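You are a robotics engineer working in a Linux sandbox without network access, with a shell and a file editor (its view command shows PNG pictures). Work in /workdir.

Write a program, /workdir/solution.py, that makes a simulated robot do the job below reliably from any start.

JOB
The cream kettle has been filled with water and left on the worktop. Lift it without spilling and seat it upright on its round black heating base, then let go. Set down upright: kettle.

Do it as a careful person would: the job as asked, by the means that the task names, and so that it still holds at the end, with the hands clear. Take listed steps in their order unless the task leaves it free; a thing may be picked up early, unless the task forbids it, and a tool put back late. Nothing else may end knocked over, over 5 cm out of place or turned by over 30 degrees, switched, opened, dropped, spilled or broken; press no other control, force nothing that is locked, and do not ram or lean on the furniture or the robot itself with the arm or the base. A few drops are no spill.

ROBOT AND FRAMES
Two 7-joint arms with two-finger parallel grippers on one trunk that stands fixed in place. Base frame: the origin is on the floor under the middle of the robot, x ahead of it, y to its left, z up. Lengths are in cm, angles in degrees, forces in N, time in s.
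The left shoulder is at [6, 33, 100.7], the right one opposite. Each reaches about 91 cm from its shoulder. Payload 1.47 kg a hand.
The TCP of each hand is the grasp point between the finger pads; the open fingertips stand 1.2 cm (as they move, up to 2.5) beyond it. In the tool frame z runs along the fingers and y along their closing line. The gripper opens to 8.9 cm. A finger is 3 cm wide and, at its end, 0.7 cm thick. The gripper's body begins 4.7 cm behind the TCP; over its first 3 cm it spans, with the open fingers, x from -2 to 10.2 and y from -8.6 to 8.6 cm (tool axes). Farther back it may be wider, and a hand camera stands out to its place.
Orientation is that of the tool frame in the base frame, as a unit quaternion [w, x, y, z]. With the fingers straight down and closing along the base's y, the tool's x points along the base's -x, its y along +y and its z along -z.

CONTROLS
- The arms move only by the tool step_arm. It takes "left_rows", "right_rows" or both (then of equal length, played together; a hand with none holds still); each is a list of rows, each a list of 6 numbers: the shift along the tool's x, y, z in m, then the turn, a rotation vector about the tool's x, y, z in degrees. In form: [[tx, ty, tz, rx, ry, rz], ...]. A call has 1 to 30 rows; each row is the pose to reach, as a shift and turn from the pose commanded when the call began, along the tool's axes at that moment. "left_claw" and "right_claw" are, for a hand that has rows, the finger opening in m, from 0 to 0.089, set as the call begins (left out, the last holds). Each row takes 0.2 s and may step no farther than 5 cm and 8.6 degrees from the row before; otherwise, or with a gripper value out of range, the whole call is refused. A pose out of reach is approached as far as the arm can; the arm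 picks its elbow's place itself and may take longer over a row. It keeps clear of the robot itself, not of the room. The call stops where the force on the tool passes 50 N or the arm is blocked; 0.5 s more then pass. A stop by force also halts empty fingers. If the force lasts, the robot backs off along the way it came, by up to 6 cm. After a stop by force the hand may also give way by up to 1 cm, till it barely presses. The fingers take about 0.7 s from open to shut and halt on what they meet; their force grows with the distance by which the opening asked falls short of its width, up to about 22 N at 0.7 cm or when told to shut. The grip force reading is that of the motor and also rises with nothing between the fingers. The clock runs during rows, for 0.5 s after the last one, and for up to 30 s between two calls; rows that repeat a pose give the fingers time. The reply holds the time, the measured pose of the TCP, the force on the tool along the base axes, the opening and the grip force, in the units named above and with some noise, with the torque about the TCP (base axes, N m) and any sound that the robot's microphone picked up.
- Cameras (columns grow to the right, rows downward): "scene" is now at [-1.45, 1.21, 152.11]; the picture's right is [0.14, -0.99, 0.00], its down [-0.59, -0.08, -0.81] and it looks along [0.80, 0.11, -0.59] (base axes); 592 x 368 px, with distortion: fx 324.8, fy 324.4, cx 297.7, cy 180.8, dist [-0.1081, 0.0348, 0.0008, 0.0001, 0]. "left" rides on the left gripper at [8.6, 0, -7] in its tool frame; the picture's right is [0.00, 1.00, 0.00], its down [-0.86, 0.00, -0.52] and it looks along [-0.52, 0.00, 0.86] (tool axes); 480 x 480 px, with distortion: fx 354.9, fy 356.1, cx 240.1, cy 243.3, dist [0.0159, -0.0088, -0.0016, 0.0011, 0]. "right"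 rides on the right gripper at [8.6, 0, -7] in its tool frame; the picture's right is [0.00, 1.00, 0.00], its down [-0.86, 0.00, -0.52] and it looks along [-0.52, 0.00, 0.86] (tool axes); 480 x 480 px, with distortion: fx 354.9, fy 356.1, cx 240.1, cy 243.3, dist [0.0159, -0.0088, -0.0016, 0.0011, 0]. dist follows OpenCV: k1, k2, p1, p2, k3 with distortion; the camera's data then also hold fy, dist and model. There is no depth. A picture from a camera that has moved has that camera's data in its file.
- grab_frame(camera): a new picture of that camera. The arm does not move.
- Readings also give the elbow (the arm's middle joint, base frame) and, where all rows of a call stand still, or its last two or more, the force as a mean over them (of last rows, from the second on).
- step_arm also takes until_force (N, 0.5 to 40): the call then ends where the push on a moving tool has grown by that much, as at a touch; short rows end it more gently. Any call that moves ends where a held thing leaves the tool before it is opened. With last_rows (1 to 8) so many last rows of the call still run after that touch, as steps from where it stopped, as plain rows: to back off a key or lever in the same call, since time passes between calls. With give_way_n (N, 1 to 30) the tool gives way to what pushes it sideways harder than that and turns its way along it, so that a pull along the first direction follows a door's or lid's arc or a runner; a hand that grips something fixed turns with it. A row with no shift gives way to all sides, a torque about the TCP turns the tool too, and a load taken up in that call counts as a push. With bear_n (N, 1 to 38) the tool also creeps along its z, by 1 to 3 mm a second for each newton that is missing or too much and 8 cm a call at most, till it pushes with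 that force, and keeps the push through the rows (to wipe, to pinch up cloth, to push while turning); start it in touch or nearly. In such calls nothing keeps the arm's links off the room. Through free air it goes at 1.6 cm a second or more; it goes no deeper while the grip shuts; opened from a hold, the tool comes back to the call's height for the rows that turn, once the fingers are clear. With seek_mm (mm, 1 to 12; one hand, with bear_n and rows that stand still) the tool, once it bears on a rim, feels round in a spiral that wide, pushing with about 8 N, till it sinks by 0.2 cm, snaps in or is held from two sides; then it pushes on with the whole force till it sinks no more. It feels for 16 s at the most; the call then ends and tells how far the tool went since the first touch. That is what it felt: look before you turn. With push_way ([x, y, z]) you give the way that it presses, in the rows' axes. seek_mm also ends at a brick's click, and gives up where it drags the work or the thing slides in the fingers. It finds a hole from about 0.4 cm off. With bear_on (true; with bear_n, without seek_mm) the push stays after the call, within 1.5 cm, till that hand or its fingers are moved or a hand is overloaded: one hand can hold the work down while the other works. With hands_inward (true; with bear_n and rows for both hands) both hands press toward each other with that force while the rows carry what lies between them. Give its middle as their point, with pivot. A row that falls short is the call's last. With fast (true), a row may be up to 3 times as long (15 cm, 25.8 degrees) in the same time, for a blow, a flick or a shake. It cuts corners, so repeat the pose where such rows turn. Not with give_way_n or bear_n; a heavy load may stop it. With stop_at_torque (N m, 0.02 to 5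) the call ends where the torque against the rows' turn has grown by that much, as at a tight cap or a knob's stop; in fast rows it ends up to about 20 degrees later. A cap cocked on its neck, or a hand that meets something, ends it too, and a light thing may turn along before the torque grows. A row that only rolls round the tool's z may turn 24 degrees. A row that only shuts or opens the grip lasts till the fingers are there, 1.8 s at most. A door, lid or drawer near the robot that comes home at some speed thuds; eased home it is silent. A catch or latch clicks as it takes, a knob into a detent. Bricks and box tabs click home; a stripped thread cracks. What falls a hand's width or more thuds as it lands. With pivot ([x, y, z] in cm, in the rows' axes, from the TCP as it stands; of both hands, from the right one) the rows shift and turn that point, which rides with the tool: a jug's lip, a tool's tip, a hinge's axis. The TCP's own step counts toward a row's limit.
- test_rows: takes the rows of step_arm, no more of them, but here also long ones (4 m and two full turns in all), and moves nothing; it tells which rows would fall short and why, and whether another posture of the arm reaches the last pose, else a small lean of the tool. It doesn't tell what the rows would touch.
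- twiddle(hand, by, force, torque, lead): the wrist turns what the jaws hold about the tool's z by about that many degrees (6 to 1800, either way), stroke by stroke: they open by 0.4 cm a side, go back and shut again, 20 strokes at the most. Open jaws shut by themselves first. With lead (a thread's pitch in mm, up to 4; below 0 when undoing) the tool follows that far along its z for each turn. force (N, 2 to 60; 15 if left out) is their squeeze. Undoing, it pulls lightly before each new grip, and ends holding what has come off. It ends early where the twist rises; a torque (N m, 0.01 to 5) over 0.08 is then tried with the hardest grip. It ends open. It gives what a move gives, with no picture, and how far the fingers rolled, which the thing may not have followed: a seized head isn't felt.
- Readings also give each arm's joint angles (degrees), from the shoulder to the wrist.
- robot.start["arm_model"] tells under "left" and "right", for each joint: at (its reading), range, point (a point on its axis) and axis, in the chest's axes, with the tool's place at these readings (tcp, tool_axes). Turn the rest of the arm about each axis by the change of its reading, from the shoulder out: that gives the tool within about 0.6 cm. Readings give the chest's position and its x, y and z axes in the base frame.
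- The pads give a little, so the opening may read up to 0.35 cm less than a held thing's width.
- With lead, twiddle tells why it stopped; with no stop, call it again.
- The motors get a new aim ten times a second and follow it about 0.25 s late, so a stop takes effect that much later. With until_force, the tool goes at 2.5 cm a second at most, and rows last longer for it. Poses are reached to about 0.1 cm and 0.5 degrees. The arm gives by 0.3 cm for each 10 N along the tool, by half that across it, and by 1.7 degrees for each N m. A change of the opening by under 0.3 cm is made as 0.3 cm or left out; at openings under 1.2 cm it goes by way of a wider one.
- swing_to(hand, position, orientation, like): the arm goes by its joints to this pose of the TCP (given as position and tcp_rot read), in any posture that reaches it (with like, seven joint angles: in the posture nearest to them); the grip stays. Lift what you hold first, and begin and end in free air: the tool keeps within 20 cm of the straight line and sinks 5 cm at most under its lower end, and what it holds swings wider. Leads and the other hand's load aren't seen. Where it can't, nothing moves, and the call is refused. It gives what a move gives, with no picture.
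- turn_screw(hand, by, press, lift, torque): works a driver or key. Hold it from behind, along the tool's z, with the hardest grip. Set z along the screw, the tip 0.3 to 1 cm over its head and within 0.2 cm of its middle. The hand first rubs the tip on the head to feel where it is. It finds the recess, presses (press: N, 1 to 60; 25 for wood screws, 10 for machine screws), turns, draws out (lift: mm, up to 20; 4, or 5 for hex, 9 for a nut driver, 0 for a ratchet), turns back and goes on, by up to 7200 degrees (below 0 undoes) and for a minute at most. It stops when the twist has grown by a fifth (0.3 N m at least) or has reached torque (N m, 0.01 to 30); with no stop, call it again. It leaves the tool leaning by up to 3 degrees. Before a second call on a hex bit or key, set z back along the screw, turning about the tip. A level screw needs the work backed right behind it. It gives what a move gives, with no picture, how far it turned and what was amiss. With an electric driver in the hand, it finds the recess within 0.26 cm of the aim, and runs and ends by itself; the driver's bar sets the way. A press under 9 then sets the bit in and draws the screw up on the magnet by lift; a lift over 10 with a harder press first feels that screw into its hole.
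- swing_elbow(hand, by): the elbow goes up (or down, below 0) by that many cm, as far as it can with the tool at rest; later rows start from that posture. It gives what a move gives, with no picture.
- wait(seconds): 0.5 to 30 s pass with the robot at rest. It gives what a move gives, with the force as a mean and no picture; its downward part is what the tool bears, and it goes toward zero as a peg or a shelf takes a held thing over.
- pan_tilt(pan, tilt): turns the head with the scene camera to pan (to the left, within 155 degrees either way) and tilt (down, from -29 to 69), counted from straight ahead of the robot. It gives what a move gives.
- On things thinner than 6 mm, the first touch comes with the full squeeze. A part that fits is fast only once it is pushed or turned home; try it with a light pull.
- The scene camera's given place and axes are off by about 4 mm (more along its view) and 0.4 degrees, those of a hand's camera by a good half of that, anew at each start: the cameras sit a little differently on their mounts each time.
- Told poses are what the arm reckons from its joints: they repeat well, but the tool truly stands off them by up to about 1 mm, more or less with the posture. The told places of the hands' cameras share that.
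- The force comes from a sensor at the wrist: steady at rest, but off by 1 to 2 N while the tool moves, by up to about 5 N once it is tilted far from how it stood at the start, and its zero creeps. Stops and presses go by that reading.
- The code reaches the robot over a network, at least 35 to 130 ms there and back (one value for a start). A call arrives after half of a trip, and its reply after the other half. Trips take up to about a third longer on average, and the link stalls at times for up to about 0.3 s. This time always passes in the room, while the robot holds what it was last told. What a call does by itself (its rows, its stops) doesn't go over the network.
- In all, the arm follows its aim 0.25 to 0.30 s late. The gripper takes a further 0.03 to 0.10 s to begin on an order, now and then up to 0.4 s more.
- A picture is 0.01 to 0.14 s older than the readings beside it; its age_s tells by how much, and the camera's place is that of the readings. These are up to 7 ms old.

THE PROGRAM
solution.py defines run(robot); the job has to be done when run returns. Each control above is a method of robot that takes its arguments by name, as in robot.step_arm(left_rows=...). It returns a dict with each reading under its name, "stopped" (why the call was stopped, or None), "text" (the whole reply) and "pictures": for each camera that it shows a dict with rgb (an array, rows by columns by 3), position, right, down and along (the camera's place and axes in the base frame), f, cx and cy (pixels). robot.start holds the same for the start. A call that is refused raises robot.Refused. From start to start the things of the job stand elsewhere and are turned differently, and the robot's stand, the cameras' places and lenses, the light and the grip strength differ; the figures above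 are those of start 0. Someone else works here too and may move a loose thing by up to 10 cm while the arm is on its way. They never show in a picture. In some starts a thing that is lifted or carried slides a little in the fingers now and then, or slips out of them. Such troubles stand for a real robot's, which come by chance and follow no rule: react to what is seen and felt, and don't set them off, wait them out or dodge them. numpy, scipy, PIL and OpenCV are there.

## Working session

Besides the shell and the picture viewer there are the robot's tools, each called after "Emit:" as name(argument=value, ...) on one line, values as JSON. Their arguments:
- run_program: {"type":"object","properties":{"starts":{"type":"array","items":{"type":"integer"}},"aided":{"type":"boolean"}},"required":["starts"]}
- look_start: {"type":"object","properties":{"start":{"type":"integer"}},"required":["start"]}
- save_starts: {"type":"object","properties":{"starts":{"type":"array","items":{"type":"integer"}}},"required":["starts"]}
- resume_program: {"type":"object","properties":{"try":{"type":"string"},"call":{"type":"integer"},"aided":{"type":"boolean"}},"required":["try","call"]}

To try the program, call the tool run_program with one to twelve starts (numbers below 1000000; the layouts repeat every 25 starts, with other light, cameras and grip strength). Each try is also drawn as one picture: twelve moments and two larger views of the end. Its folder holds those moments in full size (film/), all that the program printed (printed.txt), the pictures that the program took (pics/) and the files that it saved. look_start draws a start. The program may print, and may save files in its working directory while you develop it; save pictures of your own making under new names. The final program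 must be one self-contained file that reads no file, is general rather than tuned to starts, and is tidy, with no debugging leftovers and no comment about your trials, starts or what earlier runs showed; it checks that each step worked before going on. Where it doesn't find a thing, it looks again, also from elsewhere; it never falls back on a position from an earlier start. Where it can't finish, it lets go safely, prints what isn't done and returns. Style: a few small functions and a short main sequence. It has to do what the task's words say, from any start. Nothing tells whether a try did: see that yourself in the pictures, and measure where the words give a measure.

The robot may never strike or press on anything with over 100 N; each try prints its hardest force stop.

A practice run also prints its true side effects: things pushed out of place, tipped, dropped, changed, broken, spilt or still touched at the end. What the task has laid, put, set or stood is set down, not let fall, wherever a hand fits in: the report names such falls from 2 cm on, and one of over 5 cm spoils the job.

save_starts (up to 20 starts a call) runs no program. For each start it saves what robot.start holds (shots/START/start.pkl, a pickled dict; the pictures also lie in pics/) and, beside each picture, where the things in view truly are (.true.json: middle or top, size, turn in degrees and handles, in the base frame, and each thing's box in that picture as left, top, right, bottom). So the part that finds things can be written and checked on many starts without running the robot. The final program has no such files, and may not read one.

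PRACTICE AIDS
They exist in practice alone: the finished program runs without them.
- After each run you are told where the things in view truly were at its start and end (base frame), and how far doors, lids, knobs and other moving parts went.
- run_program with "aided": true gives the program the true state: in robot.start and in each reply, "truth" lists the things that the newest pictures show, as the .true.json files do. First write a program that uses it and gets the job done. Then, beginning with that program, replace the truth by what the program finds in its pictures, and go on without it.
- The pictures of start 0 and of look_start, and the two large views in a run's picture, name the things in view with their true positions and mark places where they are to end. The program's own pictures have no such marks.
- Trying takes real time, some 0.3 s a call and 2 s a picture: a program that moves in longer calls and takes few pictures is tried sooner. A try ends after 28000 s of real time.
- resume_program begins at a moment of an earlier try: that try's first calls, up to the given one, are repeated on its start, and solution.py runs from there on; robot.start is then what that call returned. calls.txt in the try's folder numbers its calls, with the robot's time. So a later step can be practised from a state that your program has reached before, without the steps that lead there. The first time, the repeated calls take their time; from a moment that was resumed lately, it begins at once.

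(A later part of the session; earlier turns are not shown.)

```bash
cd /workdir; python3 -c "
from PIL import Image
import json
W=Image.new('RGB',(1200,800))
for k,i in enumerate([0,8,13,3,10,6]):
    im=Image.open(f'shots/{i}/pics/000_scene.png')
    b=json.load(open(f'shots/{i}/pics/000_scene.true.json'))['things'][0]['box']
    cx,cy=(b[0]+b[2])//2,(b[1]+b[3])//2
    W.paste(im.crop((cx-60,cy-60,cx+60,cy+60)).resize((400,400),Image.BICUBIC),((k%3)*400,(k//3)*400))
W.save('/tmp/z.png')
"
mkdir -p dev; cat > dev/base.py <<'EOF'
import numpy as np, cv2, json, time
from scipy.spatial.transform import Rotation as Rot

def quat_R(q): return Rot.from_quat([q[1],q[2],q[3],q[0]]).as_matrix()
def R_quat(R):
    q=Rot.from_matrix(R).as_quat(); return [float(q[3]),float(q[0]),float(q[1]),float(q[2])]
def pose(r,h): return np.array(r[h+'_position'],float), quat_R(r[h+'_tcp_rot'])
def tool_R(head,pitch,flip=False):
    """fingers point along heading (deg), pitched down; camera on top unless flip"""
    a,b=np.radians([head,pitch])
    z=np.array([np.cos(a)*np.cos(b),np.sin(a)*np.cos(b),-np.sin(b)])
    x=np.array([np.cos(a)*np.sin(b),np.sin(a)*np.sin(b),np.cos(b)])
    if flip: x=-x
    return np.column_stack([x,np.cross(z,x),z])
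def brief(r,h):
    p,R=pose(r,h)
    return f"t={r['time']} p={p.round(2)} z={R[:,2].round(3)} x={R[:,0].round(3)} F={r[h+'_contact_force']} T={r[h+'_ft_torque']} gap={r[h+'_finger_gap']} gf={r[h+'_finger_force']} q={r[h+'_joint angles']} stop={r['stopped']}"
class Bot:
    def __init__(s,robot): s.robot=robot; s.r=robot.start
    def swing(s,h,p,R,**k):
        s.r=s.robot.swing_to(hand=h,position=[float(v) for v in p],orientation=R_quat(R),**k); print('swing',brief(s.r,h)); return s.r
    def line(s,h,p=None,R=None,step=3.,turn=6.,claw=None,hold=0,**k):
        p0,R0=pose(s.r,h)
        p=p0 if p is None else np.array(p,float); R=R0 if R is None else R
        d=R0.T@(p-p0); w=Rot.from_matrix(R0.T@R).as_rotvec(degrees=True)
        n=int(max(1,np.ceil(np.linalg.norm(d)/step),np.ceil(np.linalg.norm(w)/turn)))
        if n+hold>30:
            f=25/n
            s.line(h,p0+f*(p-p0),R0@Rot.from_rotvec(w*f,degrees=True).as_matrix(),step,turn,claw,0,**k)
            if s.r['stopped']: return s.r
            return s.line(h,p,R,step,turn,claw,hold,**k)
        rows=[[*map(float,d*i/n/100),*map(float,w*i/n)] for i in range(1,n+1)]
        rows+= [rows[-1]]*hold
        kw={h+'_rows':rows}
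        if claw is not None: kw[h+'_claw']=claw
        s.r=s.robot.step_arm(**kw,**k); print('line',brief(s.r,h)); return s.r
    def pic(s,cam):
        r=s.robot.grab_frame(camera=cam); s.last=r; return r['pictures'][cam]
def thing(r,name):
    t=r['truth']
    if isinstance(t,dict): t=t.get('things',t)
    for x in t:
        if x['name']==name: return x
EOF
cat > dev/e1.py <<'EOF'
def run(robot):
    print(robot.start['truth'])
    import os; print(os.getcwd(), os.listdir('.'))
    b=Bot(robot)
    k=thing(robot.start,'kettle'); yaw=np.radians(k['yaw']); u=np.array([np.cos(yaw),np.sin(yaw),0])
    c=np.array(k['centre'])-2.8*u
    # side views
    r=b.swing('left',[35,48,118],tool_R(-25,15)); print(r['text']); print(r.keys(), r['pictures'].keys())
    b.pic('left'); print(b.last['text'])
    r=b.line('left',[42,46,103],tool_R(-27,-10)); print(r['text']); print(r.keys(), r['pictures'].keys())
    b.pic('left')
    b.line('left',[45,44,125],tool_R(-27,30))
    b.pic('left')
    b.swing('right',[40,-5,115],tool_R(60,10))
    b.pic('right')
    b.line('right',[53,14,106],tool_R(63,10))
    b.pic('right')
    b.line('right',[55,-2,112],tool_R(5,10))
    b.line('right',[82,-5,108],tool_R(18,15))
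    b.pic('right')
    b.line('right',[84,-4,100],tool_R(18,0))
    b.pic('right')
    b.pic('scene')
EOF
cat dev/base.py dev/e1.py > solution.py
```

```text
(no output)
```

View /tmp/z.png

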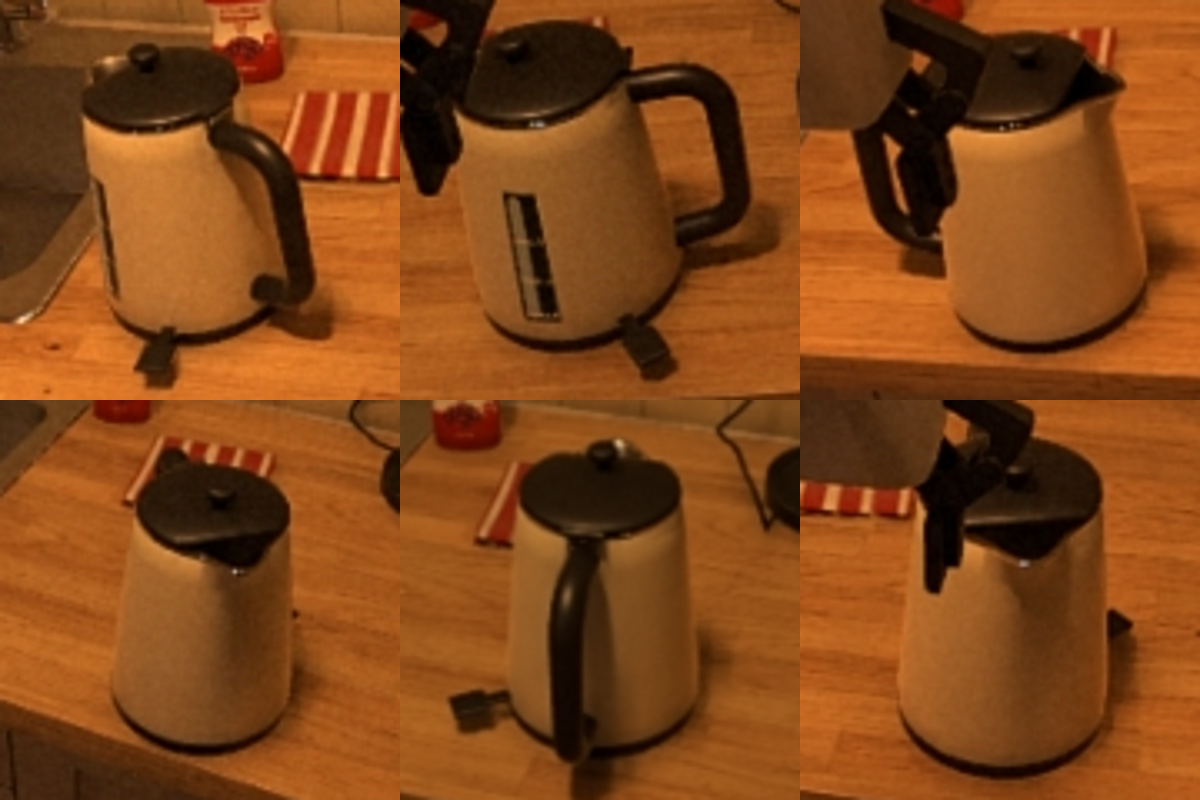

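Emit:
run_program(starts=[0], aided=true)

```text
start 0: the program ran to its end; ended at 24 s after 16 calls; force stops 0; side effects: none; picture: runs/002_start0/film.png
truly, at the start (base frame, cm): kettle middle [62.5, 33.0, 100.8], turned -117.0 degrees; kettle base middle [98.8, 0.8, 92.1], turned -85.0 degrees
truly, at the end (base frame, cm): kettle middle [62.5, 33.0, 100.8], turned -117.0 degrees; kettle base middle [98.8, 0.8, 92.1], turned -85.0 degrees; kettle base cord middle [97.1, 8.6, 97.8]; kettle lid middle [63.8, 35.5, 110.9], turned to -0.0 degrees (shut 0.0, open 82.0); kettle base plug middle [107.8, 10.0, 107.0], turned -90.0 degrees; kettle switch middle [52.8, 35.3, 93.2], turned to -0.0 degrees (shut 0.0, open 14.0); folded tea towel middle [88.0, 28.0, 91.8], turned -84.0 degrees
truly, parts that move: kettle lid turns from 0 (shut) to 82 (open) degrees: -0 at the start, -0 to -0 on the way, -0 at the end; kettle switch turns from 0 (shut) to 14 (open) degrees: -0 at the start, -0 to -0 on the way, -0 at the end
0.149, 0.745]
left_contact_force: [0.1, 1.6, 0.4]
left_ft_torque: [0.08, 0.02, -0.22]
left_finger_gap: 8.88
left_finger_force: 0.0
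left_joint angles: [15.2, -38.2, -72.9, 159.6, 83.4, 63.3, -148.6]
left_elbow: [-9.01, 42.29, 124.69]
right_position: [30.56, -9.76, 126.38]
right_tcp_rot: [-0.003, -0.001, 1.0, 0.0]
right_contact_force: [0.0, -0.3, 0.4]
right_ft_torque: [0.03, 0.0, 0.0]
right_finger_gap: 8.88
right_finger_force: 0.0
right_joint angles: [39.8, -14.1, 2.6, 80.8, 0.8, 113.6, -137.4]
right_elbow: [4.29, -34.11, 130.39]
left joints allow a turn about the tool's z of: [110.0, -320.0]
chest position: [-0.01, -0.0, 100.69]
chest axes: [[1.0, 0.0, 0.0], [0.0, 1.0, 0.0], [0.0, 0.0, 1.0]]
head pan, tilt: [7.9, 36.3]
dict_keys(['stopped', 'text', 'time', 'left_position', 'left_tcp_rot', 'left_contact_force', 'left_ft_torque', 'left_finger_gap', 'left_finger_force', 'left_joint angles', 'left_elbow', 'right_position', 'right_tcp_rot', 'right_contact_force', 'right_ft_torque', 'right_finger_gap', 'right_finger_force', 'right_joint angles', 'right_elbow', "left joints allow a turn about the tool's z of", 'chest position', 'chest axes', 'head pan, tilt', 'truth', 'pictures']) dict_keys([])
line t=9.4 p=[ 44.97  43.96 125.09] z=[ 0.772 -0.387 -0.503] x=[ 0.448 -0.228  0.864] F=[0.4, 1.2, 1.1] T=[-0.03, 0.15, -0.16] gap=8.88 gf=0.0 q=[-13.5, -38.5, -16.8, 126.1, 43.2, 60.0, -68.7] stop=None
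swing t=12.3 p=[ 39.97  -5.02 114.99] z=[ 0.494  0.853 -0.172] x=[0.085 0.15  0.985] F=[-0.1, -2.8, 0.2] T=[0.04, 0.02, 0.2] gap=8.88 gf=0.0 q=[34.0, -41.6, 0.1, 150.8, 106.7, 26.8, -113.3] stop=None
line t=14.9 p=[ 53.04  14.07 105.91] z=[ 0.446  0.878 -0.175] x=[0.082 0.154 0.985] F=[-0.7, -2.6, -0.1] T=[0.09, -0.02, 0.08] gap=8.88 gf=0.1 q=[31.2, 10.3, 10.7, 113.2, 134.5, 29.6, -144.2] stop=None
line t=19.5 p=[ 54.95  -2.09 112.11] z=[ 0.98   0.091 -0.176] x=[0.176 0.015 0.984] F=[1.5, -0.8, 0.8] T=[0.01, 0.17, 0.14] gap=8.88 gf=0.0 q=[123.2, 56.1, -92.7, 115.1, 133.1, -5.5, -74.2] stop=None
line t=22.1 p=[ 81.94  -4.94 107.99] z=[ 0.92   0.297 -0.255] x=[0.243 0.078 0.967] F=[1.0, -1.9, 0.6] T=[0.05, 0.12, 0.33] gap=8.88 gf=0.0 q=[66.3, 65.3, -75.8, 74.8, 128.3, 23.1, -70.0] stop=None
line t=24.2 p=[ 83.28  -4.32 103.59] z=[ 0.949  0.308 -0.07 ] x=[0.064 0.032 0.997] F=[1.5, -2.4, 1.1] T=[-0.02, 0.14, 0.41] gap=8.88 gf=0.2 q=[62.5, 107.8, -112.7, 75.9, 165.4, 31.5, -49.5] stop=stopped in row 3 (right hand): the arm was blocked; the commanded pose is now the measured one
```

```bash
cd /workdir; ls -R runs/002_start0; cat runs/002_start0/calls.txt; head -c 2500 runs/002_start0/printed.txt; python3 -c "
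from PIL import Image
import glob
fs=[f for f in sorted(glob.glob('runs/002_start0/pics/*.png')) if '000_' not in f and 'scene' not in f]
print(fs)
W=Image.new('RGB',(480*4,960))
for k,f in enumerate(fs): W.paste(Image.open(f),((k%4)*480,(k//4)*480))
W.save('/tmp/z.png')
"
```

```text
runs/002_start0:
calls.txt
film
film.png
pics
printed.txt
solution.py

runs/002_start0/film:
00_0s.png
01_0s.png
02_5s.png
03_5s.png
04_12s.png
05_12s.png
06_19s.png
07_19s.png
08_24s.png
09_24s.png
10_24s.png
11_24s.png

runs/002_start0/pics:
000_left.json
000_left.png
000_right.json
000_right.png
000_scene.json
000_scene.png
003_left.json
003_left.png
005_left.json
005_left.png
007_left.json
007_left.png
010_right.json
010_right.png
012_right.json
012_right.png
016_right.json
016_right.png
018_right.json
018_right.png
019_scene.json
019_scene.png
1 5.2 s swing_to
2 5.3 s grab_frame
3 7.1 s step_arm
4 7.1 s grab_frame
5 9.4 s step_arm
6 9.4 s grab_frame
7 12.3 s swing_to
8 12.4 s grab_frame
9 14.9 s step_arm
10 15.0 s grab_frame
11 19.5 s step_arm
12 22.1 s step_arm
13 22.2 s grab_frame
14 24.2 s step_arm
15 24.3 s grab_frame
16 24.3 s grab_frame
[{'name': 'kettle', 'centre': [62.5, 33.0, 100.8], 'size': [21.9, 15.6, 19.6], 'yaw': -117.0, 'tilt': 0, 'foot_top_z': [91.0, 110.6], 'handles': [[58.2, 24.7, 102.3]]}, {'name': 'kettle base', 'centre': [98.8, 0.8, 92.1], 'size': [17.9, 17.9, 2.3], 'yaw': -85.0, 'tilt': 180, 'foot_top_z': [91.0, 93.3]}]
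/workdir/runs/002_start0 ['.link', 'solution.py', 'printed.txt', 'pics']
swing t=5.2 p=[ 34.97  47.98 117.97] z=[ 0.877 -0.405 -0.26 ] x=[ 0.236 -0.111  0.966] F=[0.3, 1.5, 0.4] T=[-0.02, 0.04, -0.22] gap=8.88 gf=0.1 q=[-23.2, -56.0, -30.4, 148.6, 51.1, 62.8, -89.1] stop=None
time: 5.2
left_position: [34.97, 47.98, 117.97]
left_tcp_rot: [0.13, 0.775, -0.171, 0.594]
left_contact_force: [0.3, 1.5, 0.4]
left_ft_torque: [-0.02, 0.04, -0.22]
left_finger_gap: 8.88
left_finger_force: 0.1
left_joint angles: [-23.2, -56.0, -30.4, 148.6, 51.1, 62.8, -89.1]
left_elbow: [-15.01, 26.9, 120.8]
right_position: [30.57, -9.75, 126.39]
right_tcp_rot: [-0.003, -0.001, 1.0, -0.001]
right_contact_force: [0.2, 0.0, 0.4]
right_ft_torque: [0.01, 0.03, 0.0]
right_finger_gap: 8.88
right_finger_force: 0.1
right_joint angles: [39.8, -14.1, 2.6, 80.7, 0.8, 113.6, -137.4]
right_elbow: [4.29, -34.11, 130.39]
chest position: [-0.01, -0.0, 100.69]
chest axes: [[1.0, 0.0, 0.0], [0.0, 1.0, 0.0], [0.0, 0.0, 1.0]]
head pan, tilt: [7.9, 36.3]
dict_keys(['stopped', 'text', 'time', 'left_position', 'left_tcp_rot', 'left_contact_force', 'left_ft_torque', 'left_finger_gap', 'left_finger_force', 'left_joint angles', 'left_elbow', 'right_position', 'right_tcp_rot', 'right_contact_force', 'right_ft_torque', 'right_finger_gap', 'right_finger_force', 'right_joint angles', 'right_elbow', 'chest position', 'chest axes', 'head pan, tilt', 'truth', 'pictures']) dict_keys([])
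taken
line t=7.1 p=[ 42.04  45.99 102.98] z=[ 0.877 -0.448  0.175] x=[-0.154  0.083  0.985] F=[0.1, 1.6, 0.4] T=[0.08, 0.02, -0.22] gap=8.88 gf=0.0 q=[15.2, -38.2, -72.9, 159.6, 83.4, 63.3, -148.6] stop=None
time: 7.1
left_position: [42.04, 45.99, 102.98]
left_tcp_rot: [0.181, 0.625, -0.149, 0.745]
left_contact_force: [0.1, 1.6, 0.4]
left_ft_torque: [0.08, 0.02, -0.22]
left_finger_gap: 8.88
left_finger_force: 0.0
left_joint angles: [15.2, -38.2, -72.9, 159.6, 83.4, 63.3, -148.6]
left_elbow: [-9.01, 42.29, 124.69]
right_position: [30.56, -9.76, 126.38]
right_tcp_rot: [-0.003, -0.001, 1.0, 0.0]
right_contact_force: [0.0, -0.3, 0.4]
right_ft_torque: [0.03, 0.0, 0.0]
right_finger_gap: 8.88
right_finger_force: 0.0
right_joint angles: [39.8, ['runs/002_start0/pics/003_left.png', 'runs/002_start0/pics/005_left.png', 'runs/002_start0/pics/007_left.png', 'runs/002_start0/pics/010_right.png', 'runs/002_start0/pics/012_right.png', 'runs/002_start0/pics/016_right.png', 'runs/002_start0/pics/018_right.png']
```

View /workdir/runs/002_start0/film.png

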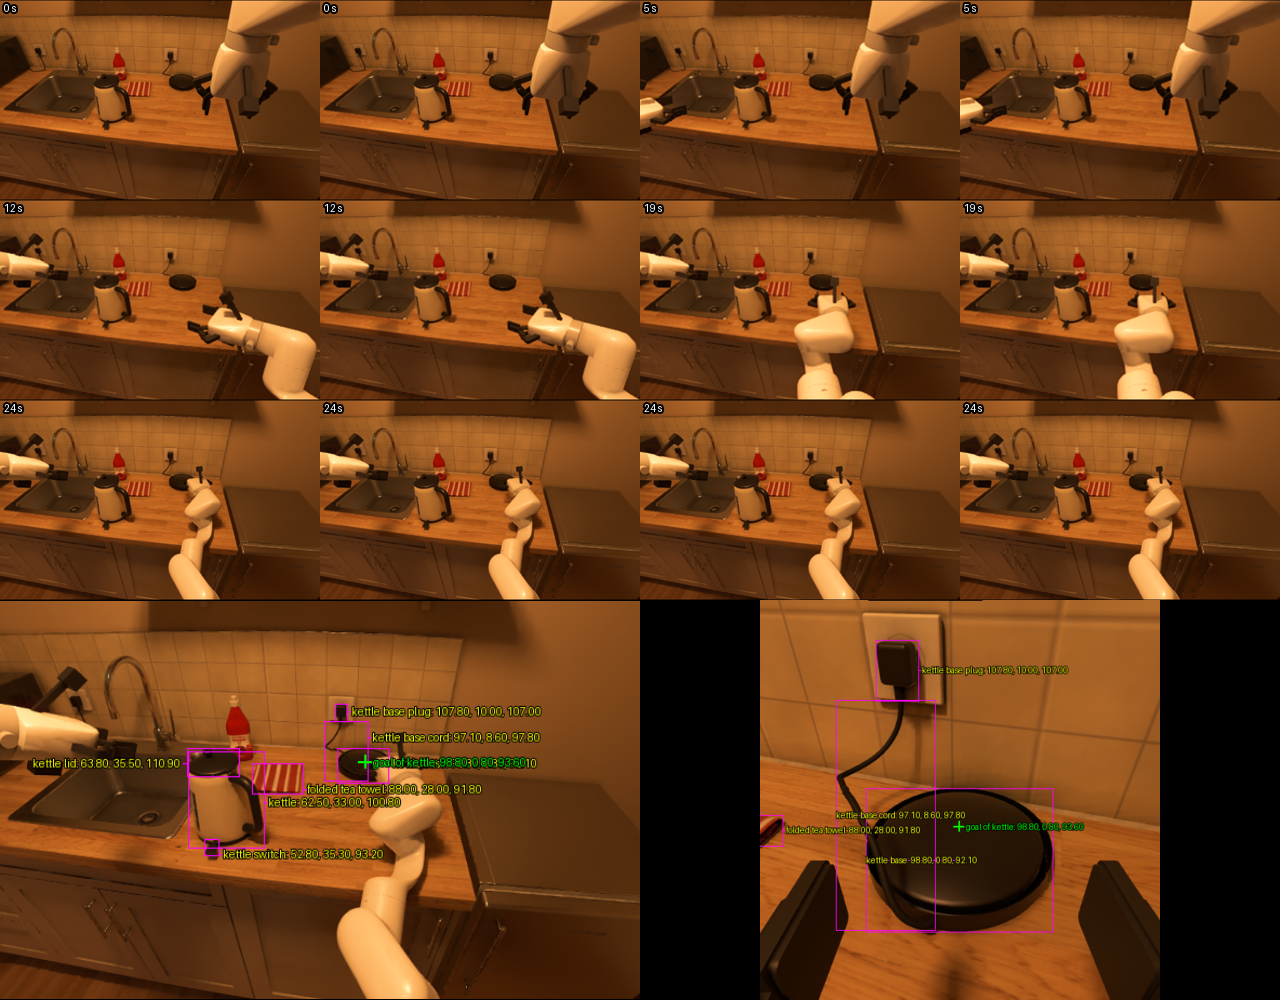

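View /tmp/z.png

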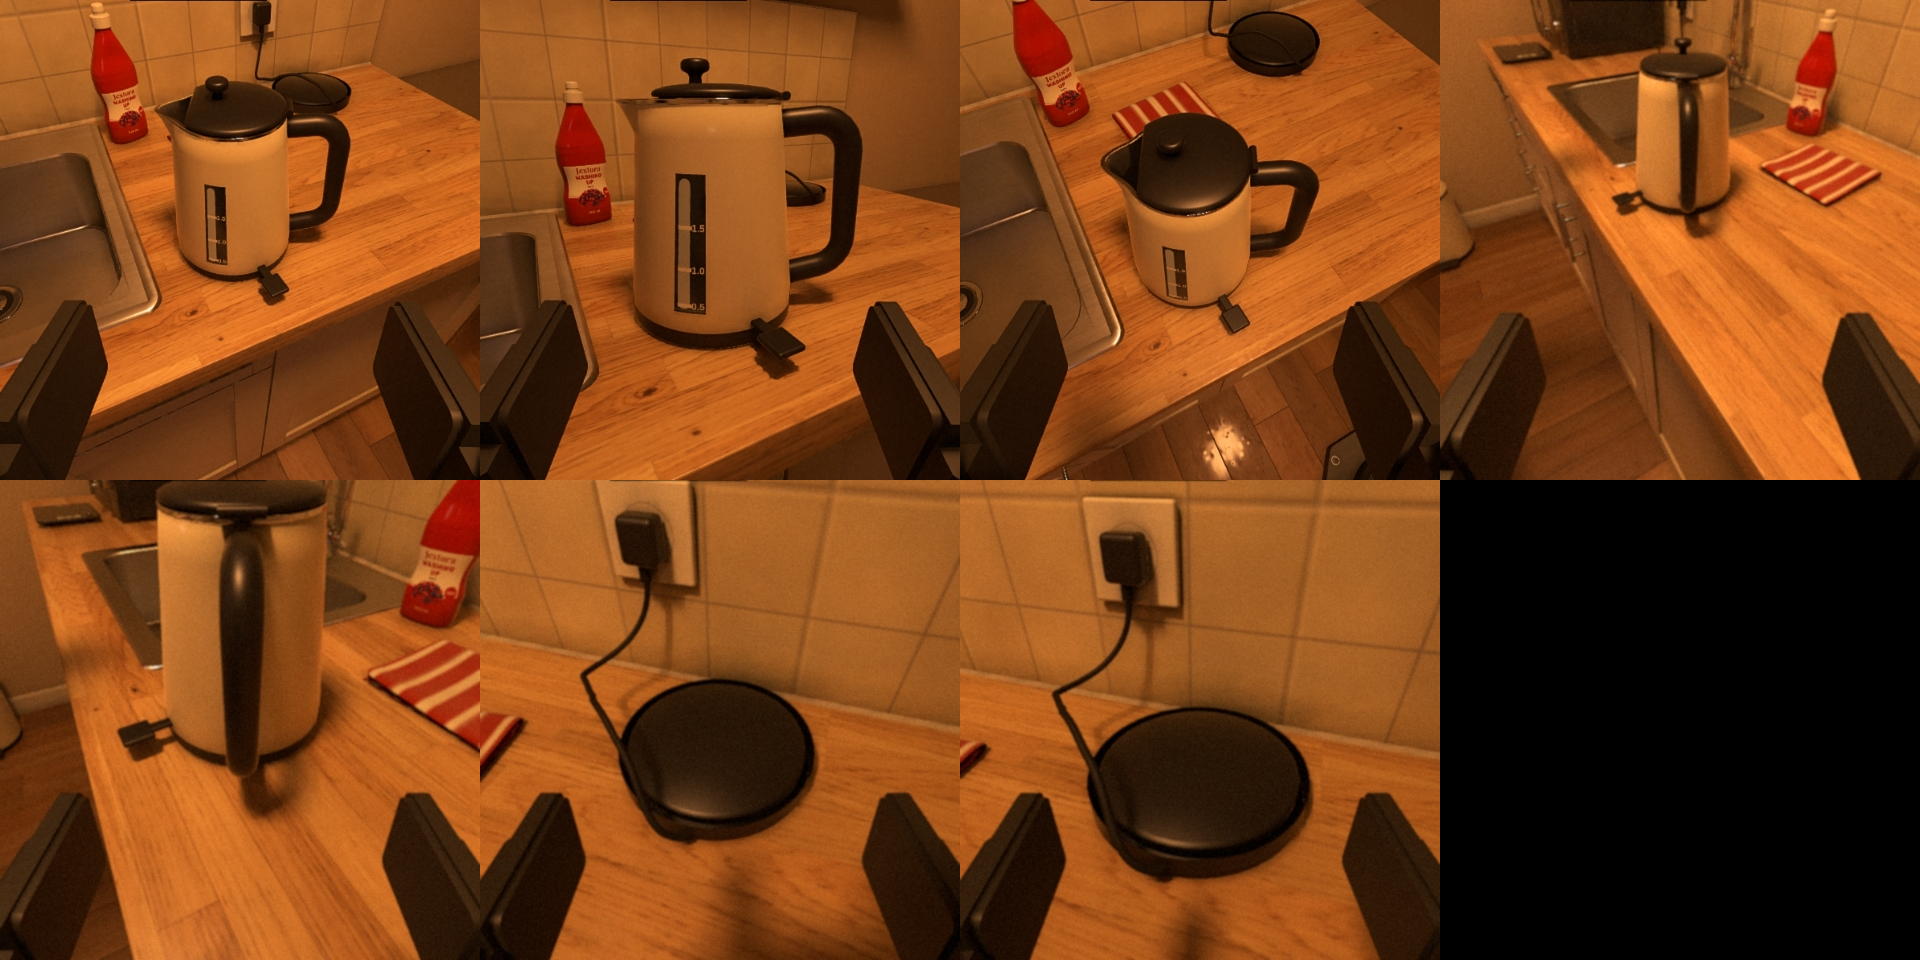

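```bash
cd /workdir; cat > dev/geo.py <<'EOF'
import numpy as np, cv2, json
from PIL import Image
def load(f):
    c=json.load(open(f.replace('.png','.json')))
    c={k:(np.array(v) if isinstance(v,list) else v) for k,v in c.items()}
    c['rgb']=np.array(Image.open(f).convert('RGB')); return c
def proj(c,P):
    P=np.asarray(P,float); sh=P.shape[:-1]
    d=(P.reshape(-1,3)-c['position'])@np.array([c['right'],c['down'],c['along']]).T
    x,y=d[:,0]/d[:,2],d[:,1]/d[:,2]; k1,k2,p1,p2,k3=c['dist']; r2=x*x+y*y
    g=1+k1*r2+k2*r2**2+k3*r2**3
    u=x*g+2*p1*x*y+p2*(r2+2*x*x); v=y*g+p1*(r2+2*y*y)+2*p2*x*y
    return np.stack([c['f']*u+c['cx'],c['fy']*v+c['cy']],-1).reshape(*sh,2)
EOF
cat > /tmp/a.py <<'EOF'
import sys; sys.path.insert(0,'dev')
from geo import *
yaw=np.radians(-117); u=np.array([np.cos(yaw),np.sin(yaw),0]); c0=np.array([63.8,35.5,91.])
outs=[]
for f in ['005_left','003_left']:
    c=load(f'runs/002_start0/pics/{f}.png')
    S=32
    rr,zz=np.meshgrid(np.arange(-10,16,1/S),np.arange(24,-2,-1/S))
    P=c0+rr[...,None]*u+zz[...,None]*np.array([0,0,1])
    uv=proj(c,P).astype(np.float32)
    im=cv2.remap(c['rgb'],uv[...,0],uv[...,1],cv2.INTER_CUBIC)
    for r in range(-10,16,2):
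        cv2.line(im,((r+10)*S,0),((r+10)*S,im.shape[0]),(0,200,255),1); cv2.putText(im,str(r),((r+10)*S+2,12),0,.45,(255,255,255))
    for z in range(0,24,2):
        cv2.line(im,(0,(24-z)*S),(im.shape[1],(24-z)*S),(0,200,255),1); cv2.putText(im,str(z),(2,(24-z)*S-2),0,.45,(255,255,255))
    outs.append(im)
Image.fromarray(np.hstack(outs)).save('/tmp/z.png')
EOF
python3 /tmp/a.py
```

```text
(no output)
```

View /tmp/z.png

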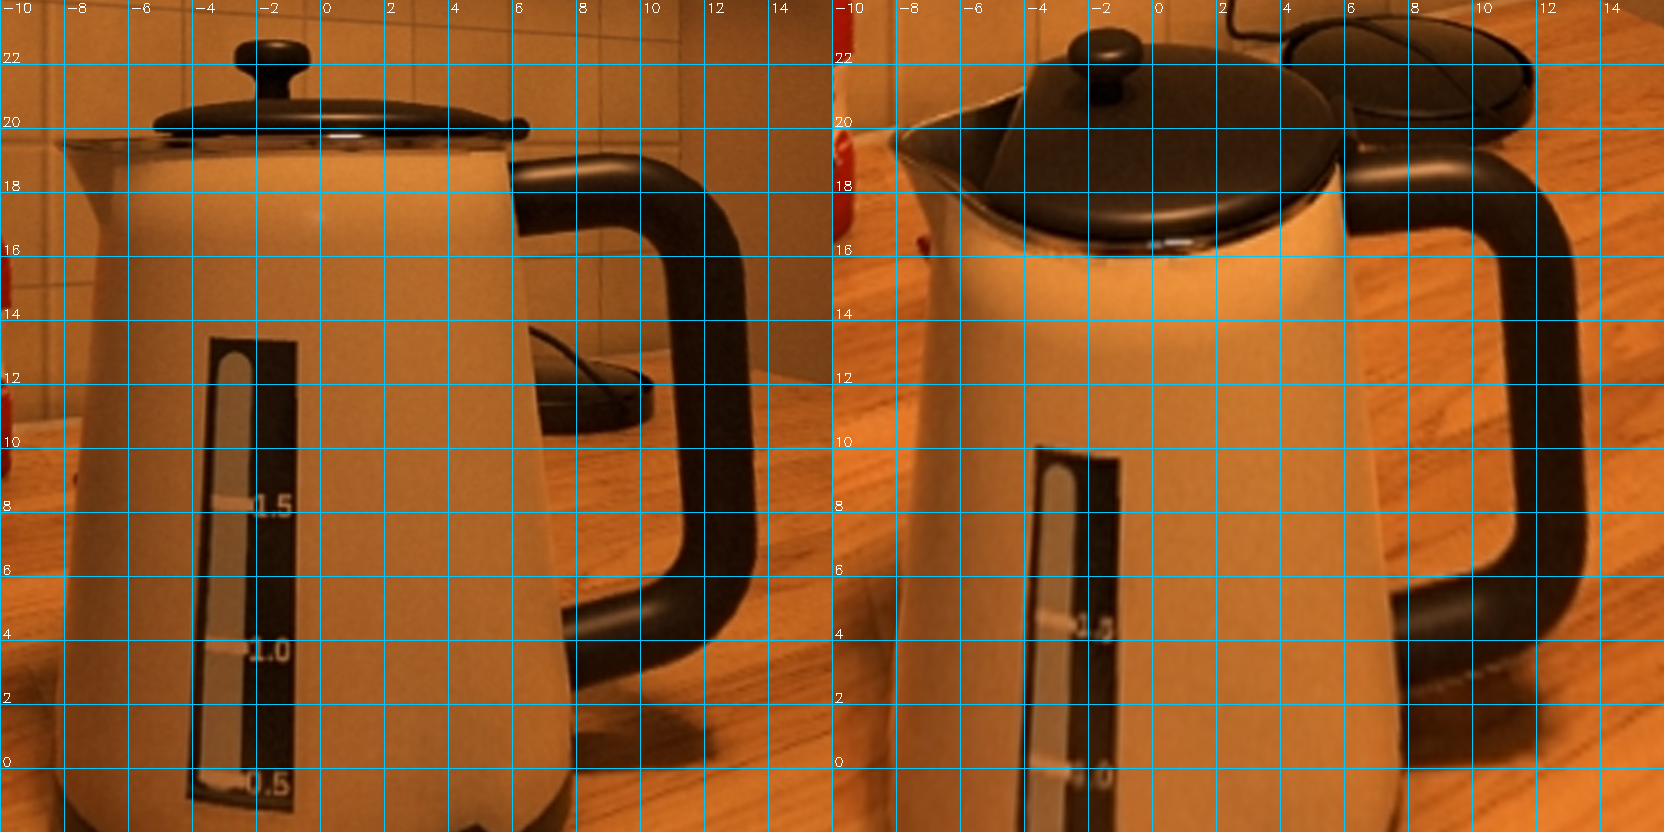

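```bash
cd /workdir; cat > dev/e2.py <<'EOF'
def kstate(b,cam='scene'):
    b.pic(cam); k=thing(b.last,'kettle'); print('   kettle',k and (k['centre'],k['yaw'],k['tilt'],k['foot_top_z'])); return k
def axis(k):
    h=np.array(k['handles'][0]); yaw=np.radians(k['yaw']); u=np.array([np.cos(yaw),np.sin(yaw),0])
    c=np.array(k['centre'])-2.8*u; c[2]=91; return c,u
def run(robot):
    b=Bot(robot); H='right'; Z=np.array([0,0,1.])
    k=thing(robot.start,'kettle')
    first=True
    for (r,z,pitch) in [(12.0,11.3,25),(11.3,16.3,30),(9.5,18.0,40)]:
        c,u=axis(k); R=tool_R(k['yaw']+180,pitch); g=c+r*u+z*Z
        print('==== grasp',r,z,pitch)
        if first: b.swing(H,g-12*R[:,2]+3*Z,R); first=False
        b.line(H,g-7*R[:,2],R,claw=0.06)
        b.line(H,g,R,step=2)
        b.line(H,claw=0.0,hold=4)
        b.pic(H)
        for dz in (1,1,2,3):
            b.line(H,pose(b.r,H)[0]+dz*Z,step=.5,hold=2); kstate(b)
        b.r=robot.wait(seconds=3); print(brief(b.r,H)); kstate(b); b.pic(H)
        b.line(H,g,R,step=.5,hold=2); kstate(b)
        b.line(H,claw=0.06,hold=3)
        b.line(H,g-7*R[:,2],R)
        k=kstate(b)
EOF
cat dev/base.py dev/e2.py > solution.py
```

```text
(no output)
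```

Emit:
run_program(starts=[10], aided=true)

```text
start 10: the program ran to its end; ended at 77 s after 61 calls; force stops 0; side effects: none; picture: runs/003_start10/film.png
truly, at the start (base frame, cm): kettle middle [59.3, 21.0, 100.8], turned -175.0 degrees; kettle base middle [98.2, 4.6, 92.1], turned 41.0 degrees; kettle lid middle [62.1, 21.2, 110.9], turned to -0.0 degrees (shut 0.0, open 82.0)
truly, at the end (base frame, cm): kettle middle [58.4, 21.0, 100.8], turned -175.0 degrees; kettle base middle [98.2, 4.6, 92.1], turned 41.0 degrees; kettle lid middle [61.2, 21.2, 110.9], turned to -0.0 degrees (shut 0.0, open 82.0); kettle switch middle [55.1, 30.4, 93.2], turned to 0.0 degrees (shut 0.0, open 14.0)
truly, parts that move: kettle lid turns from 0 (shut) to 82 (open) degrees: -0 at the start, -0 to -0 on the way, -0 at the end; kettle switch turns from 0 (shut) to 14 (open) degrees: -0 at the start, -0 to -0 on the way, 0 at the end
43 0.06  0.763] F=[0.7, -1.9, 1.1] T=[0.18, 0.21, 0.21] gap=6.04 gf=0.1 q=[68.5, 17.0, -6.6, 84.5, -47.0, 56.8, 76.2] stop=None
line t=54.4 p=[ 52.54  20.38 109.08] z=[ 0.763  0.08  -0.641] x=[0.638 0.064 0.767] F=[1.1, -2.0, 1.1] T=[0.19, 0.25, 0.23] gap=6.04 gf=0.0 q=[64.2, 24.0, -8.1, 82.0, -47.1, 49.4, 75.8] stop=None
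line t=56.4 p=[ 52.53  20.39 109.06] z=[ 0.763  0.083 -0.641] x=[0.638 0.065 0.767] F=[0.6, -2.6, 1.2] T=[0.29, 0.15, 0.23] gap=2.4 gf=20.8 q=[64.1, 24.0, -8.1, 82.1, -47.1, 49.2, 75.7] stop=None
line t=58.0 p=[ 52.64  20.4  109.58] z=[ 0.754  0.079 -0.652] x=[0.648 0.067 0.759] F=[1.8, -1.7, -9.3] T=[0.14, 0.59, 0.19] gap=2.4 gf=21.3 q=[63.7, 24.3, -7.7, 80.5, -45.6, 50.5, 73.9] stop=None
   kettle ([58.9, 21.0, 101.1], -174.0, 2, [91.0, 111.3])
line t=60.1 p=[ 52.43  20.43 111.05] z=[ 0.759  0.081 -0.646] x=[0.642 0.07  0.763] F=[1.5, -2.0, -9.6] T=[0.13, 0.59, 0.2] gap=2.4 gf=21.5 q=[63.8, 23.7, -7.4, 79.4, -45.3, 51.6, 72.6] stop=None
   kettle ([57.8, 21.0, 102.3], -174.0, 9, [90.9, 113.6])
line t=62.3 p=[ 52.5   20.39 112.83] z=[ 0.759  0.082 -0.646] x=[0.642 0.072 0.763] F=[1.0, -1.8, -10.9] T=[0.14, 0.6, 0.21] gap=2.4 gf=21.3 q=[63.7, 23.7, -7.1, 76.9, -44.3, 53.5, 70.6] stop=None
   kettle ([56.3, 20.8, 103.7], -174.0, 19, [90.9, 116.5])
line t=65.5 p=[ 52.45  20.43 116.03] z=[ 0.759  0.082 -0.646] x=[0.642 0.072 0.763] F=[0.8, -1.5, -12.6] T=[0.16, 0.54, 0.19] gap=2.4 gf=20.8 q=[63.4, 24.2, -6.4, 71.4, -42.4, 57.5, 66.9] stop=None
   kettle ([54.8, 20.6, 106.8], -174.0, 28, [93.0, 120.6])
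t=69.1 p=[ 52.46  20.42 116.02] z=[ 0.759  0.08  -0.646] x=[0.642 0.073 0.763] F=[0.8, -2.0, -12.5] T=[0.16, 0.58, 0.23] gap=2.4 gf=20.8 q=[63.4, 24.2, -6.4, 71.4, -42.4, 57.5, 66.8] stop=None
   kettle ([54.8, 20.6, 106.8], -174.0, 28, [93.0, 120.6])
line t=73.2 p=[ 52.5   20.42 109.49] z=[ 0.765  0.076 -0.639] x=[0.636 0.064 0.769] F=[0.4, -2.5, -7.1] T=[0.17, 0.52, 0.22] gap=2.4 gf=20.6 q=[66.4, 24.2, -10.9, 81.5, -45.6, 49.5, 74.8] stop=None
   kettle ([58.7, 21.0, 101.2], -174.0, 2, [90.9, 111.5])
line t=76.1 p=[ 52.44  20.4  109.03] z=[ 0.766  0.077 -0.638] x=[0.635 0.065 0.77 ] F=[0.7, -2.1, 1.5] T=[0.2, 0.25, 0.25] gap=5.96 gf=0.1 q=[66.5, 24.2, -11.0, 82.2, -46.2, 48.9, 75.5] stop=None
line t=77.2 p=[ 47.16  19.82 113.47] z=[ 0.762  0.081 -0.643] x=[0.639 0.066 0.766] F=[1.0, -2.1, 1.1] T=[0.19, 0.24, 0.23] gap=5.96 gf=0.0 q=[70.5, 16.9, -9.2, 85.0, -46.6, 55.9, 75.8] stop=None
   kettle ([58.4, 21.0, 100.8], -175.0, 0, [91.0, 110.6])
```

```bash
cd /workdir; cut -c1-200 runs/003_start10/printed.txt | sed -e 's/ x=\[[^]]*\]//' -e 's/ q=.*//' | head -42;  python3 -c "
from PIL import Image
import glob
fs=[f for f in sorted(glob.glob('runs/003_start10/pics/*.png')) if '000_' not in f and 'scene' not in f]
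W=Image.new('RGB',(480*3,960))
for k,f in enumerate(fs): W.paste(Image.open(f),((k//2)*480,(k%2)*480))
W.resize((1080,720)).save('/tmp/z.png')
"
```

```text
==== grasp 12.0 11.3 25
swing t=5.6 p=[ 39.3   19.27 110.39] z=[ 0.904  0.076 -0.422] F=[1.6, -2.6, 1.4] T=[0.16, 0.29, 0.36] gap=8.88 gf=0.1
line t=6.8 p=[ 43.8   19.66 105.22] z=[ 0.904  0.081 -0.42 ] F=[1.4, -2.3, 1.6] T=[0.14, 0.31, 0.32] gap=6.0 gf=0.1
line t=8.1 p=[ 50.12  20.19 102.32] z=[ 0.904  0.081 -0.42 ] F=[1.2, -2.3, 1.9] T=[0.14, 0.33, 0.34] gap=6.0 gf=0.1
line t=10.5 p=[ 50.13  20.12 102.29] z=[ 0.901  0.08  -0.426] F=[2.3, -1.4, 1.4] T=[0.35, 0.21, 0.31] gap=2.28 gf=21.0
line t=11.9 p=[ 50.19  20.15 103.18] z=[ 0.897  0.08  -0.435] F=[2.3, -2.4, -6.7] T=[-0.16, 0.51, 0.14] gap=2.24 gf=20.6
   kettle ([59.2, 21.0, 101.3], -175.0, 3, [91.0, 111.7])
line t=13.3 p=[ 50.13  20.15 104.28] z=[ 0.898  0.08  -0.433] F=[1.7, -2.6, -6.3] T=[0.09, 0.55, 0.29] gap=2.24 gf=21.3
   kettle ([59.2, 21.0, 101.8], -174.0, 6, [90.9, 112.7])
line t=15.1 p=[ 50.14  20.13 106.19] z=[ 0.9    0.078 -0.428] F=[2.3, -2.6, -7.0] T=[0.11, 0.63, 0.34] gap=2.24 gf=21.0
   kettle ([59.0, 21.0, 102.7], -174.0, 12, [90.9, 114.6])
line t=18.1 p=[ 50.07  20.13 109.26] z=[ 0.9    0.078 -0.428] F=[2.4, -2.5, -7.8] T=[0.09, 0.68, 0.31] gap=2.24 gf=21.4
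   kettle ([58.2, 20.9, 104.1], -174.0, 23, [90.8, 117.4])
t=21.7 p=[ 50.07  20.13 109.26] z=[ 0.901  0.079 -0.427] F=[2.6, -2.5, -7.9] T=[0.11, 0.66, 0.32] gap=2.24 gf=21.1
   kettle ([58.2, 20.9, 104.1], -174.0, 23, [90.8, 117.4])
line t=25.5 p=[ 50.01  20.27 102.52] z=[ 0.91   0.08  -0.407] F=[-0.6, -2.6, -2.3] T=[0.16, 0.09, 0.35] gap=2.28 gf=20.4
   kettle ([59.2, 21.1, 100.9], -175.0, 0, [91.0, 110.7])
line t=29.1 p=[ 50.05  20.12 102.41] z=[ 0.904  0.082 -0.42 ] F=[1.5, -2.4, 1.4] T=[0.14, 0.29, 0.33] gap=6.04 gf=0.0
line t=30.3 p=[ 43.94  19.72 105.19] z=[ 0.901  0.075 -0.427] F=[1.5, -2.6, 1.3] T=[0.17, 0.29, 0.35] gap=6.0 gf=0.0
   kettle ([59.2, 21.1, 100.8], -174.0, 0, [91.0, 110.6])
==== grasp 11.3 16.3 30
line t=31.3 p=[ 44.62  19.6  110.81] z=[ 0.863  0.091 -0.497] F=[1.6, -2.1, 1.2] T=[0.15, 0.3, 0.28] gap=6.04 gf=0.0
line t=32.6 p=[ 50.87  20.25 107.24] z=[ 0.86   0.084 -0.503] F=[1.4, -2.3, 1.5] T=[0.17, 0.31, 0.29] gap=6.04 gf=0.0
line t=34.6 p=[ 50.84  20.22 107.27] z=[ 0.859  0.088 -0.505] F=[0.4, -3.3, 1.9] T=[0.02, 0.34, 0.17] gap=2.32 gf=21.0
line t=36.0 p=[ 50.9   20.22 108.05] z=[ 0.858  0.086 -0.507] F=[2.2, -2.4, -7.2] T=[0.11, 0.48, 0.27] gap=2.32 gf=21.4
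   kettle ([58.9, 21.0, 101.2], -174.0, 2, [91.0, 111.5])
line t=37.5 p=[ 50.81  20.21 109.22] z=[ 0.858  0.086 -0.507] F=[2.5, -2.2, -7.7] T=[0.14, 0.47, 0.28] gap=2.36 gf=21.5
   kettle ([58.3, 20.9, 101.9], -174.0, 6, [90.9, 112.8])
line t=39.3 p=[ 50.81  20.25 111.19] z=[ 0.861  0.087 -0.501] F=[2.0, -2.3, -7.5] T=[0.1, 0.44, 0.26] gap=2.36 gf=20.5
   kettle ([57.1, 20.8, 103.0], -174.0, 14, [90.9, 115.1])
line t=41.5 p=[ 50.76  20.22 113.95] z=[ 0.857  0.088 -0.509] F=[1.5, -2.2, -10.8] T=[0.09, 0.74, 0.27] gap=2.36 gf=21.5
   kettle ([54.6, 20.6, 104.6], -174.0, 28, [90.8, 118.4])
t=45.1 p=[ 50.78  20.21 113.95] z=[ 0.858  0.085 -0.507] F=[1.5, -2.2, -10.8] T=[0.12, 0.68, 0.29] gap=2.36 gf=21.3
   kettle ([54.6, 20.5, 104.6], -174.0, 28, [90.8, 118.4])
line t=48.9 p=[ 50.79  20.25 107.52] z=[ 0.865  0.094 -0.493] F=[0.4, -2.0, -4.3] T=[0.18, 0.28, 0.39] gap=2.36 gf=21.5
   kettle ([59.1, 21.1, 100.8], -174.0, 0, [91.0, 110.6])
line t=50.7 p=[ 50.81  20.26 107.62] z=[ 0.865  0.093 -0.493] F=[1.3, -2.4, 1.3] T=[0.17, 0.26, 0.31] gap=6.04 gf=0.1
line t=51.9 p=[ 44.77  19.52 110.74] z=[ 0.862  0.095 -0.498] F=[1.5, -2.1, 1.1] T=[0.15, 0.28, 0.29] gap=6.0 gf=0.1
   kettle ([59.1, 21.1, 100.8], -174.0, 0, [91.0, 110.6])
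==== grasp 9.5 18.0 40
line t=52.9 p=[ 47.    19.86 113.52] z=[ 0.759  0.079 -0.646] F=[0.7, -1.9, 1.1] T=[0.18, 0.21, 0.21] gap=6.04 gf=0.1
line t=54.4 p=[ 52.54  20.38 109.08] z=[ 0.763  0.08  -0.641] F=[1.1, -2.0, 1.1] T=[0.19, 0.25, 0.23] gap=6.04 gf=0.0
```

View /tmp/z.png

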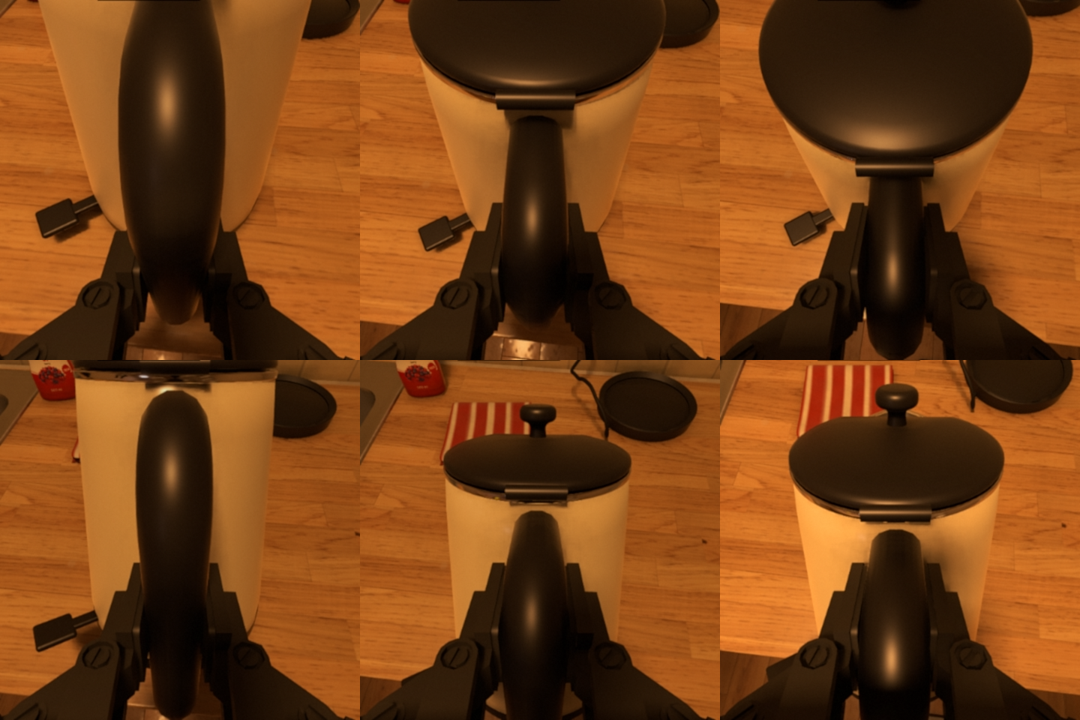

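```bash
cd /workdir; cat > dev/e3.py <<'EOF'
def axis(k):
    yaw=np.radians(k['yaw']); u=np.array([np.cos(yaw),np.sin(yaw),0])
    c=np.array(k['centre'])-2.8*u; c[2]=91; return c,u
def run(robot):
    b=Bot(robot); H='right'; Z=np.array([0,0,1.])
    k=thing(robot.start,'kettle')
    b.swing('right',[58,-8,118],tool_R(0,0)); b.line('right',claw=0.023,hold=4)
    b.swing('left',[50,14,126],tool_R(-90,-10)); b.pic('left')
    R=tool_R(0,0)@Rot.from_euler('z',90,degrees=True).as_matrix()
    b.line('right',R=R); b.pic('left')
    b.line('right',claw=0.0,hold=4); b.pic('left')
    b.line('right',R=tool_R(0,0),claw=0.06)
    b.swing('left',[35,55,126],tool_R(0,60))
    c,u=axis(k); R=tool_R(k['yaw']+180,25); g=c+12*u+13*Z
    b.swing(H,g-12*R[:,2]+3*Z,R)
    b.line(H,g-7*R[:,2],R,claw=0.06)
    b.line(H,g,R,step=2)
    b.line(H,claw=0.0,hold=4)
    for i in range(8):
        b.line(H,pose(b.r,H)[0]-.3*Z,step=.3,hold=2)
    b.line(H,claw=0.06,hold=3)
    b.line(H,g-7*R[:,2],R)
EOF
cat dev/base.py dev/e3.py > solution.py
```

```text
(no output)
```

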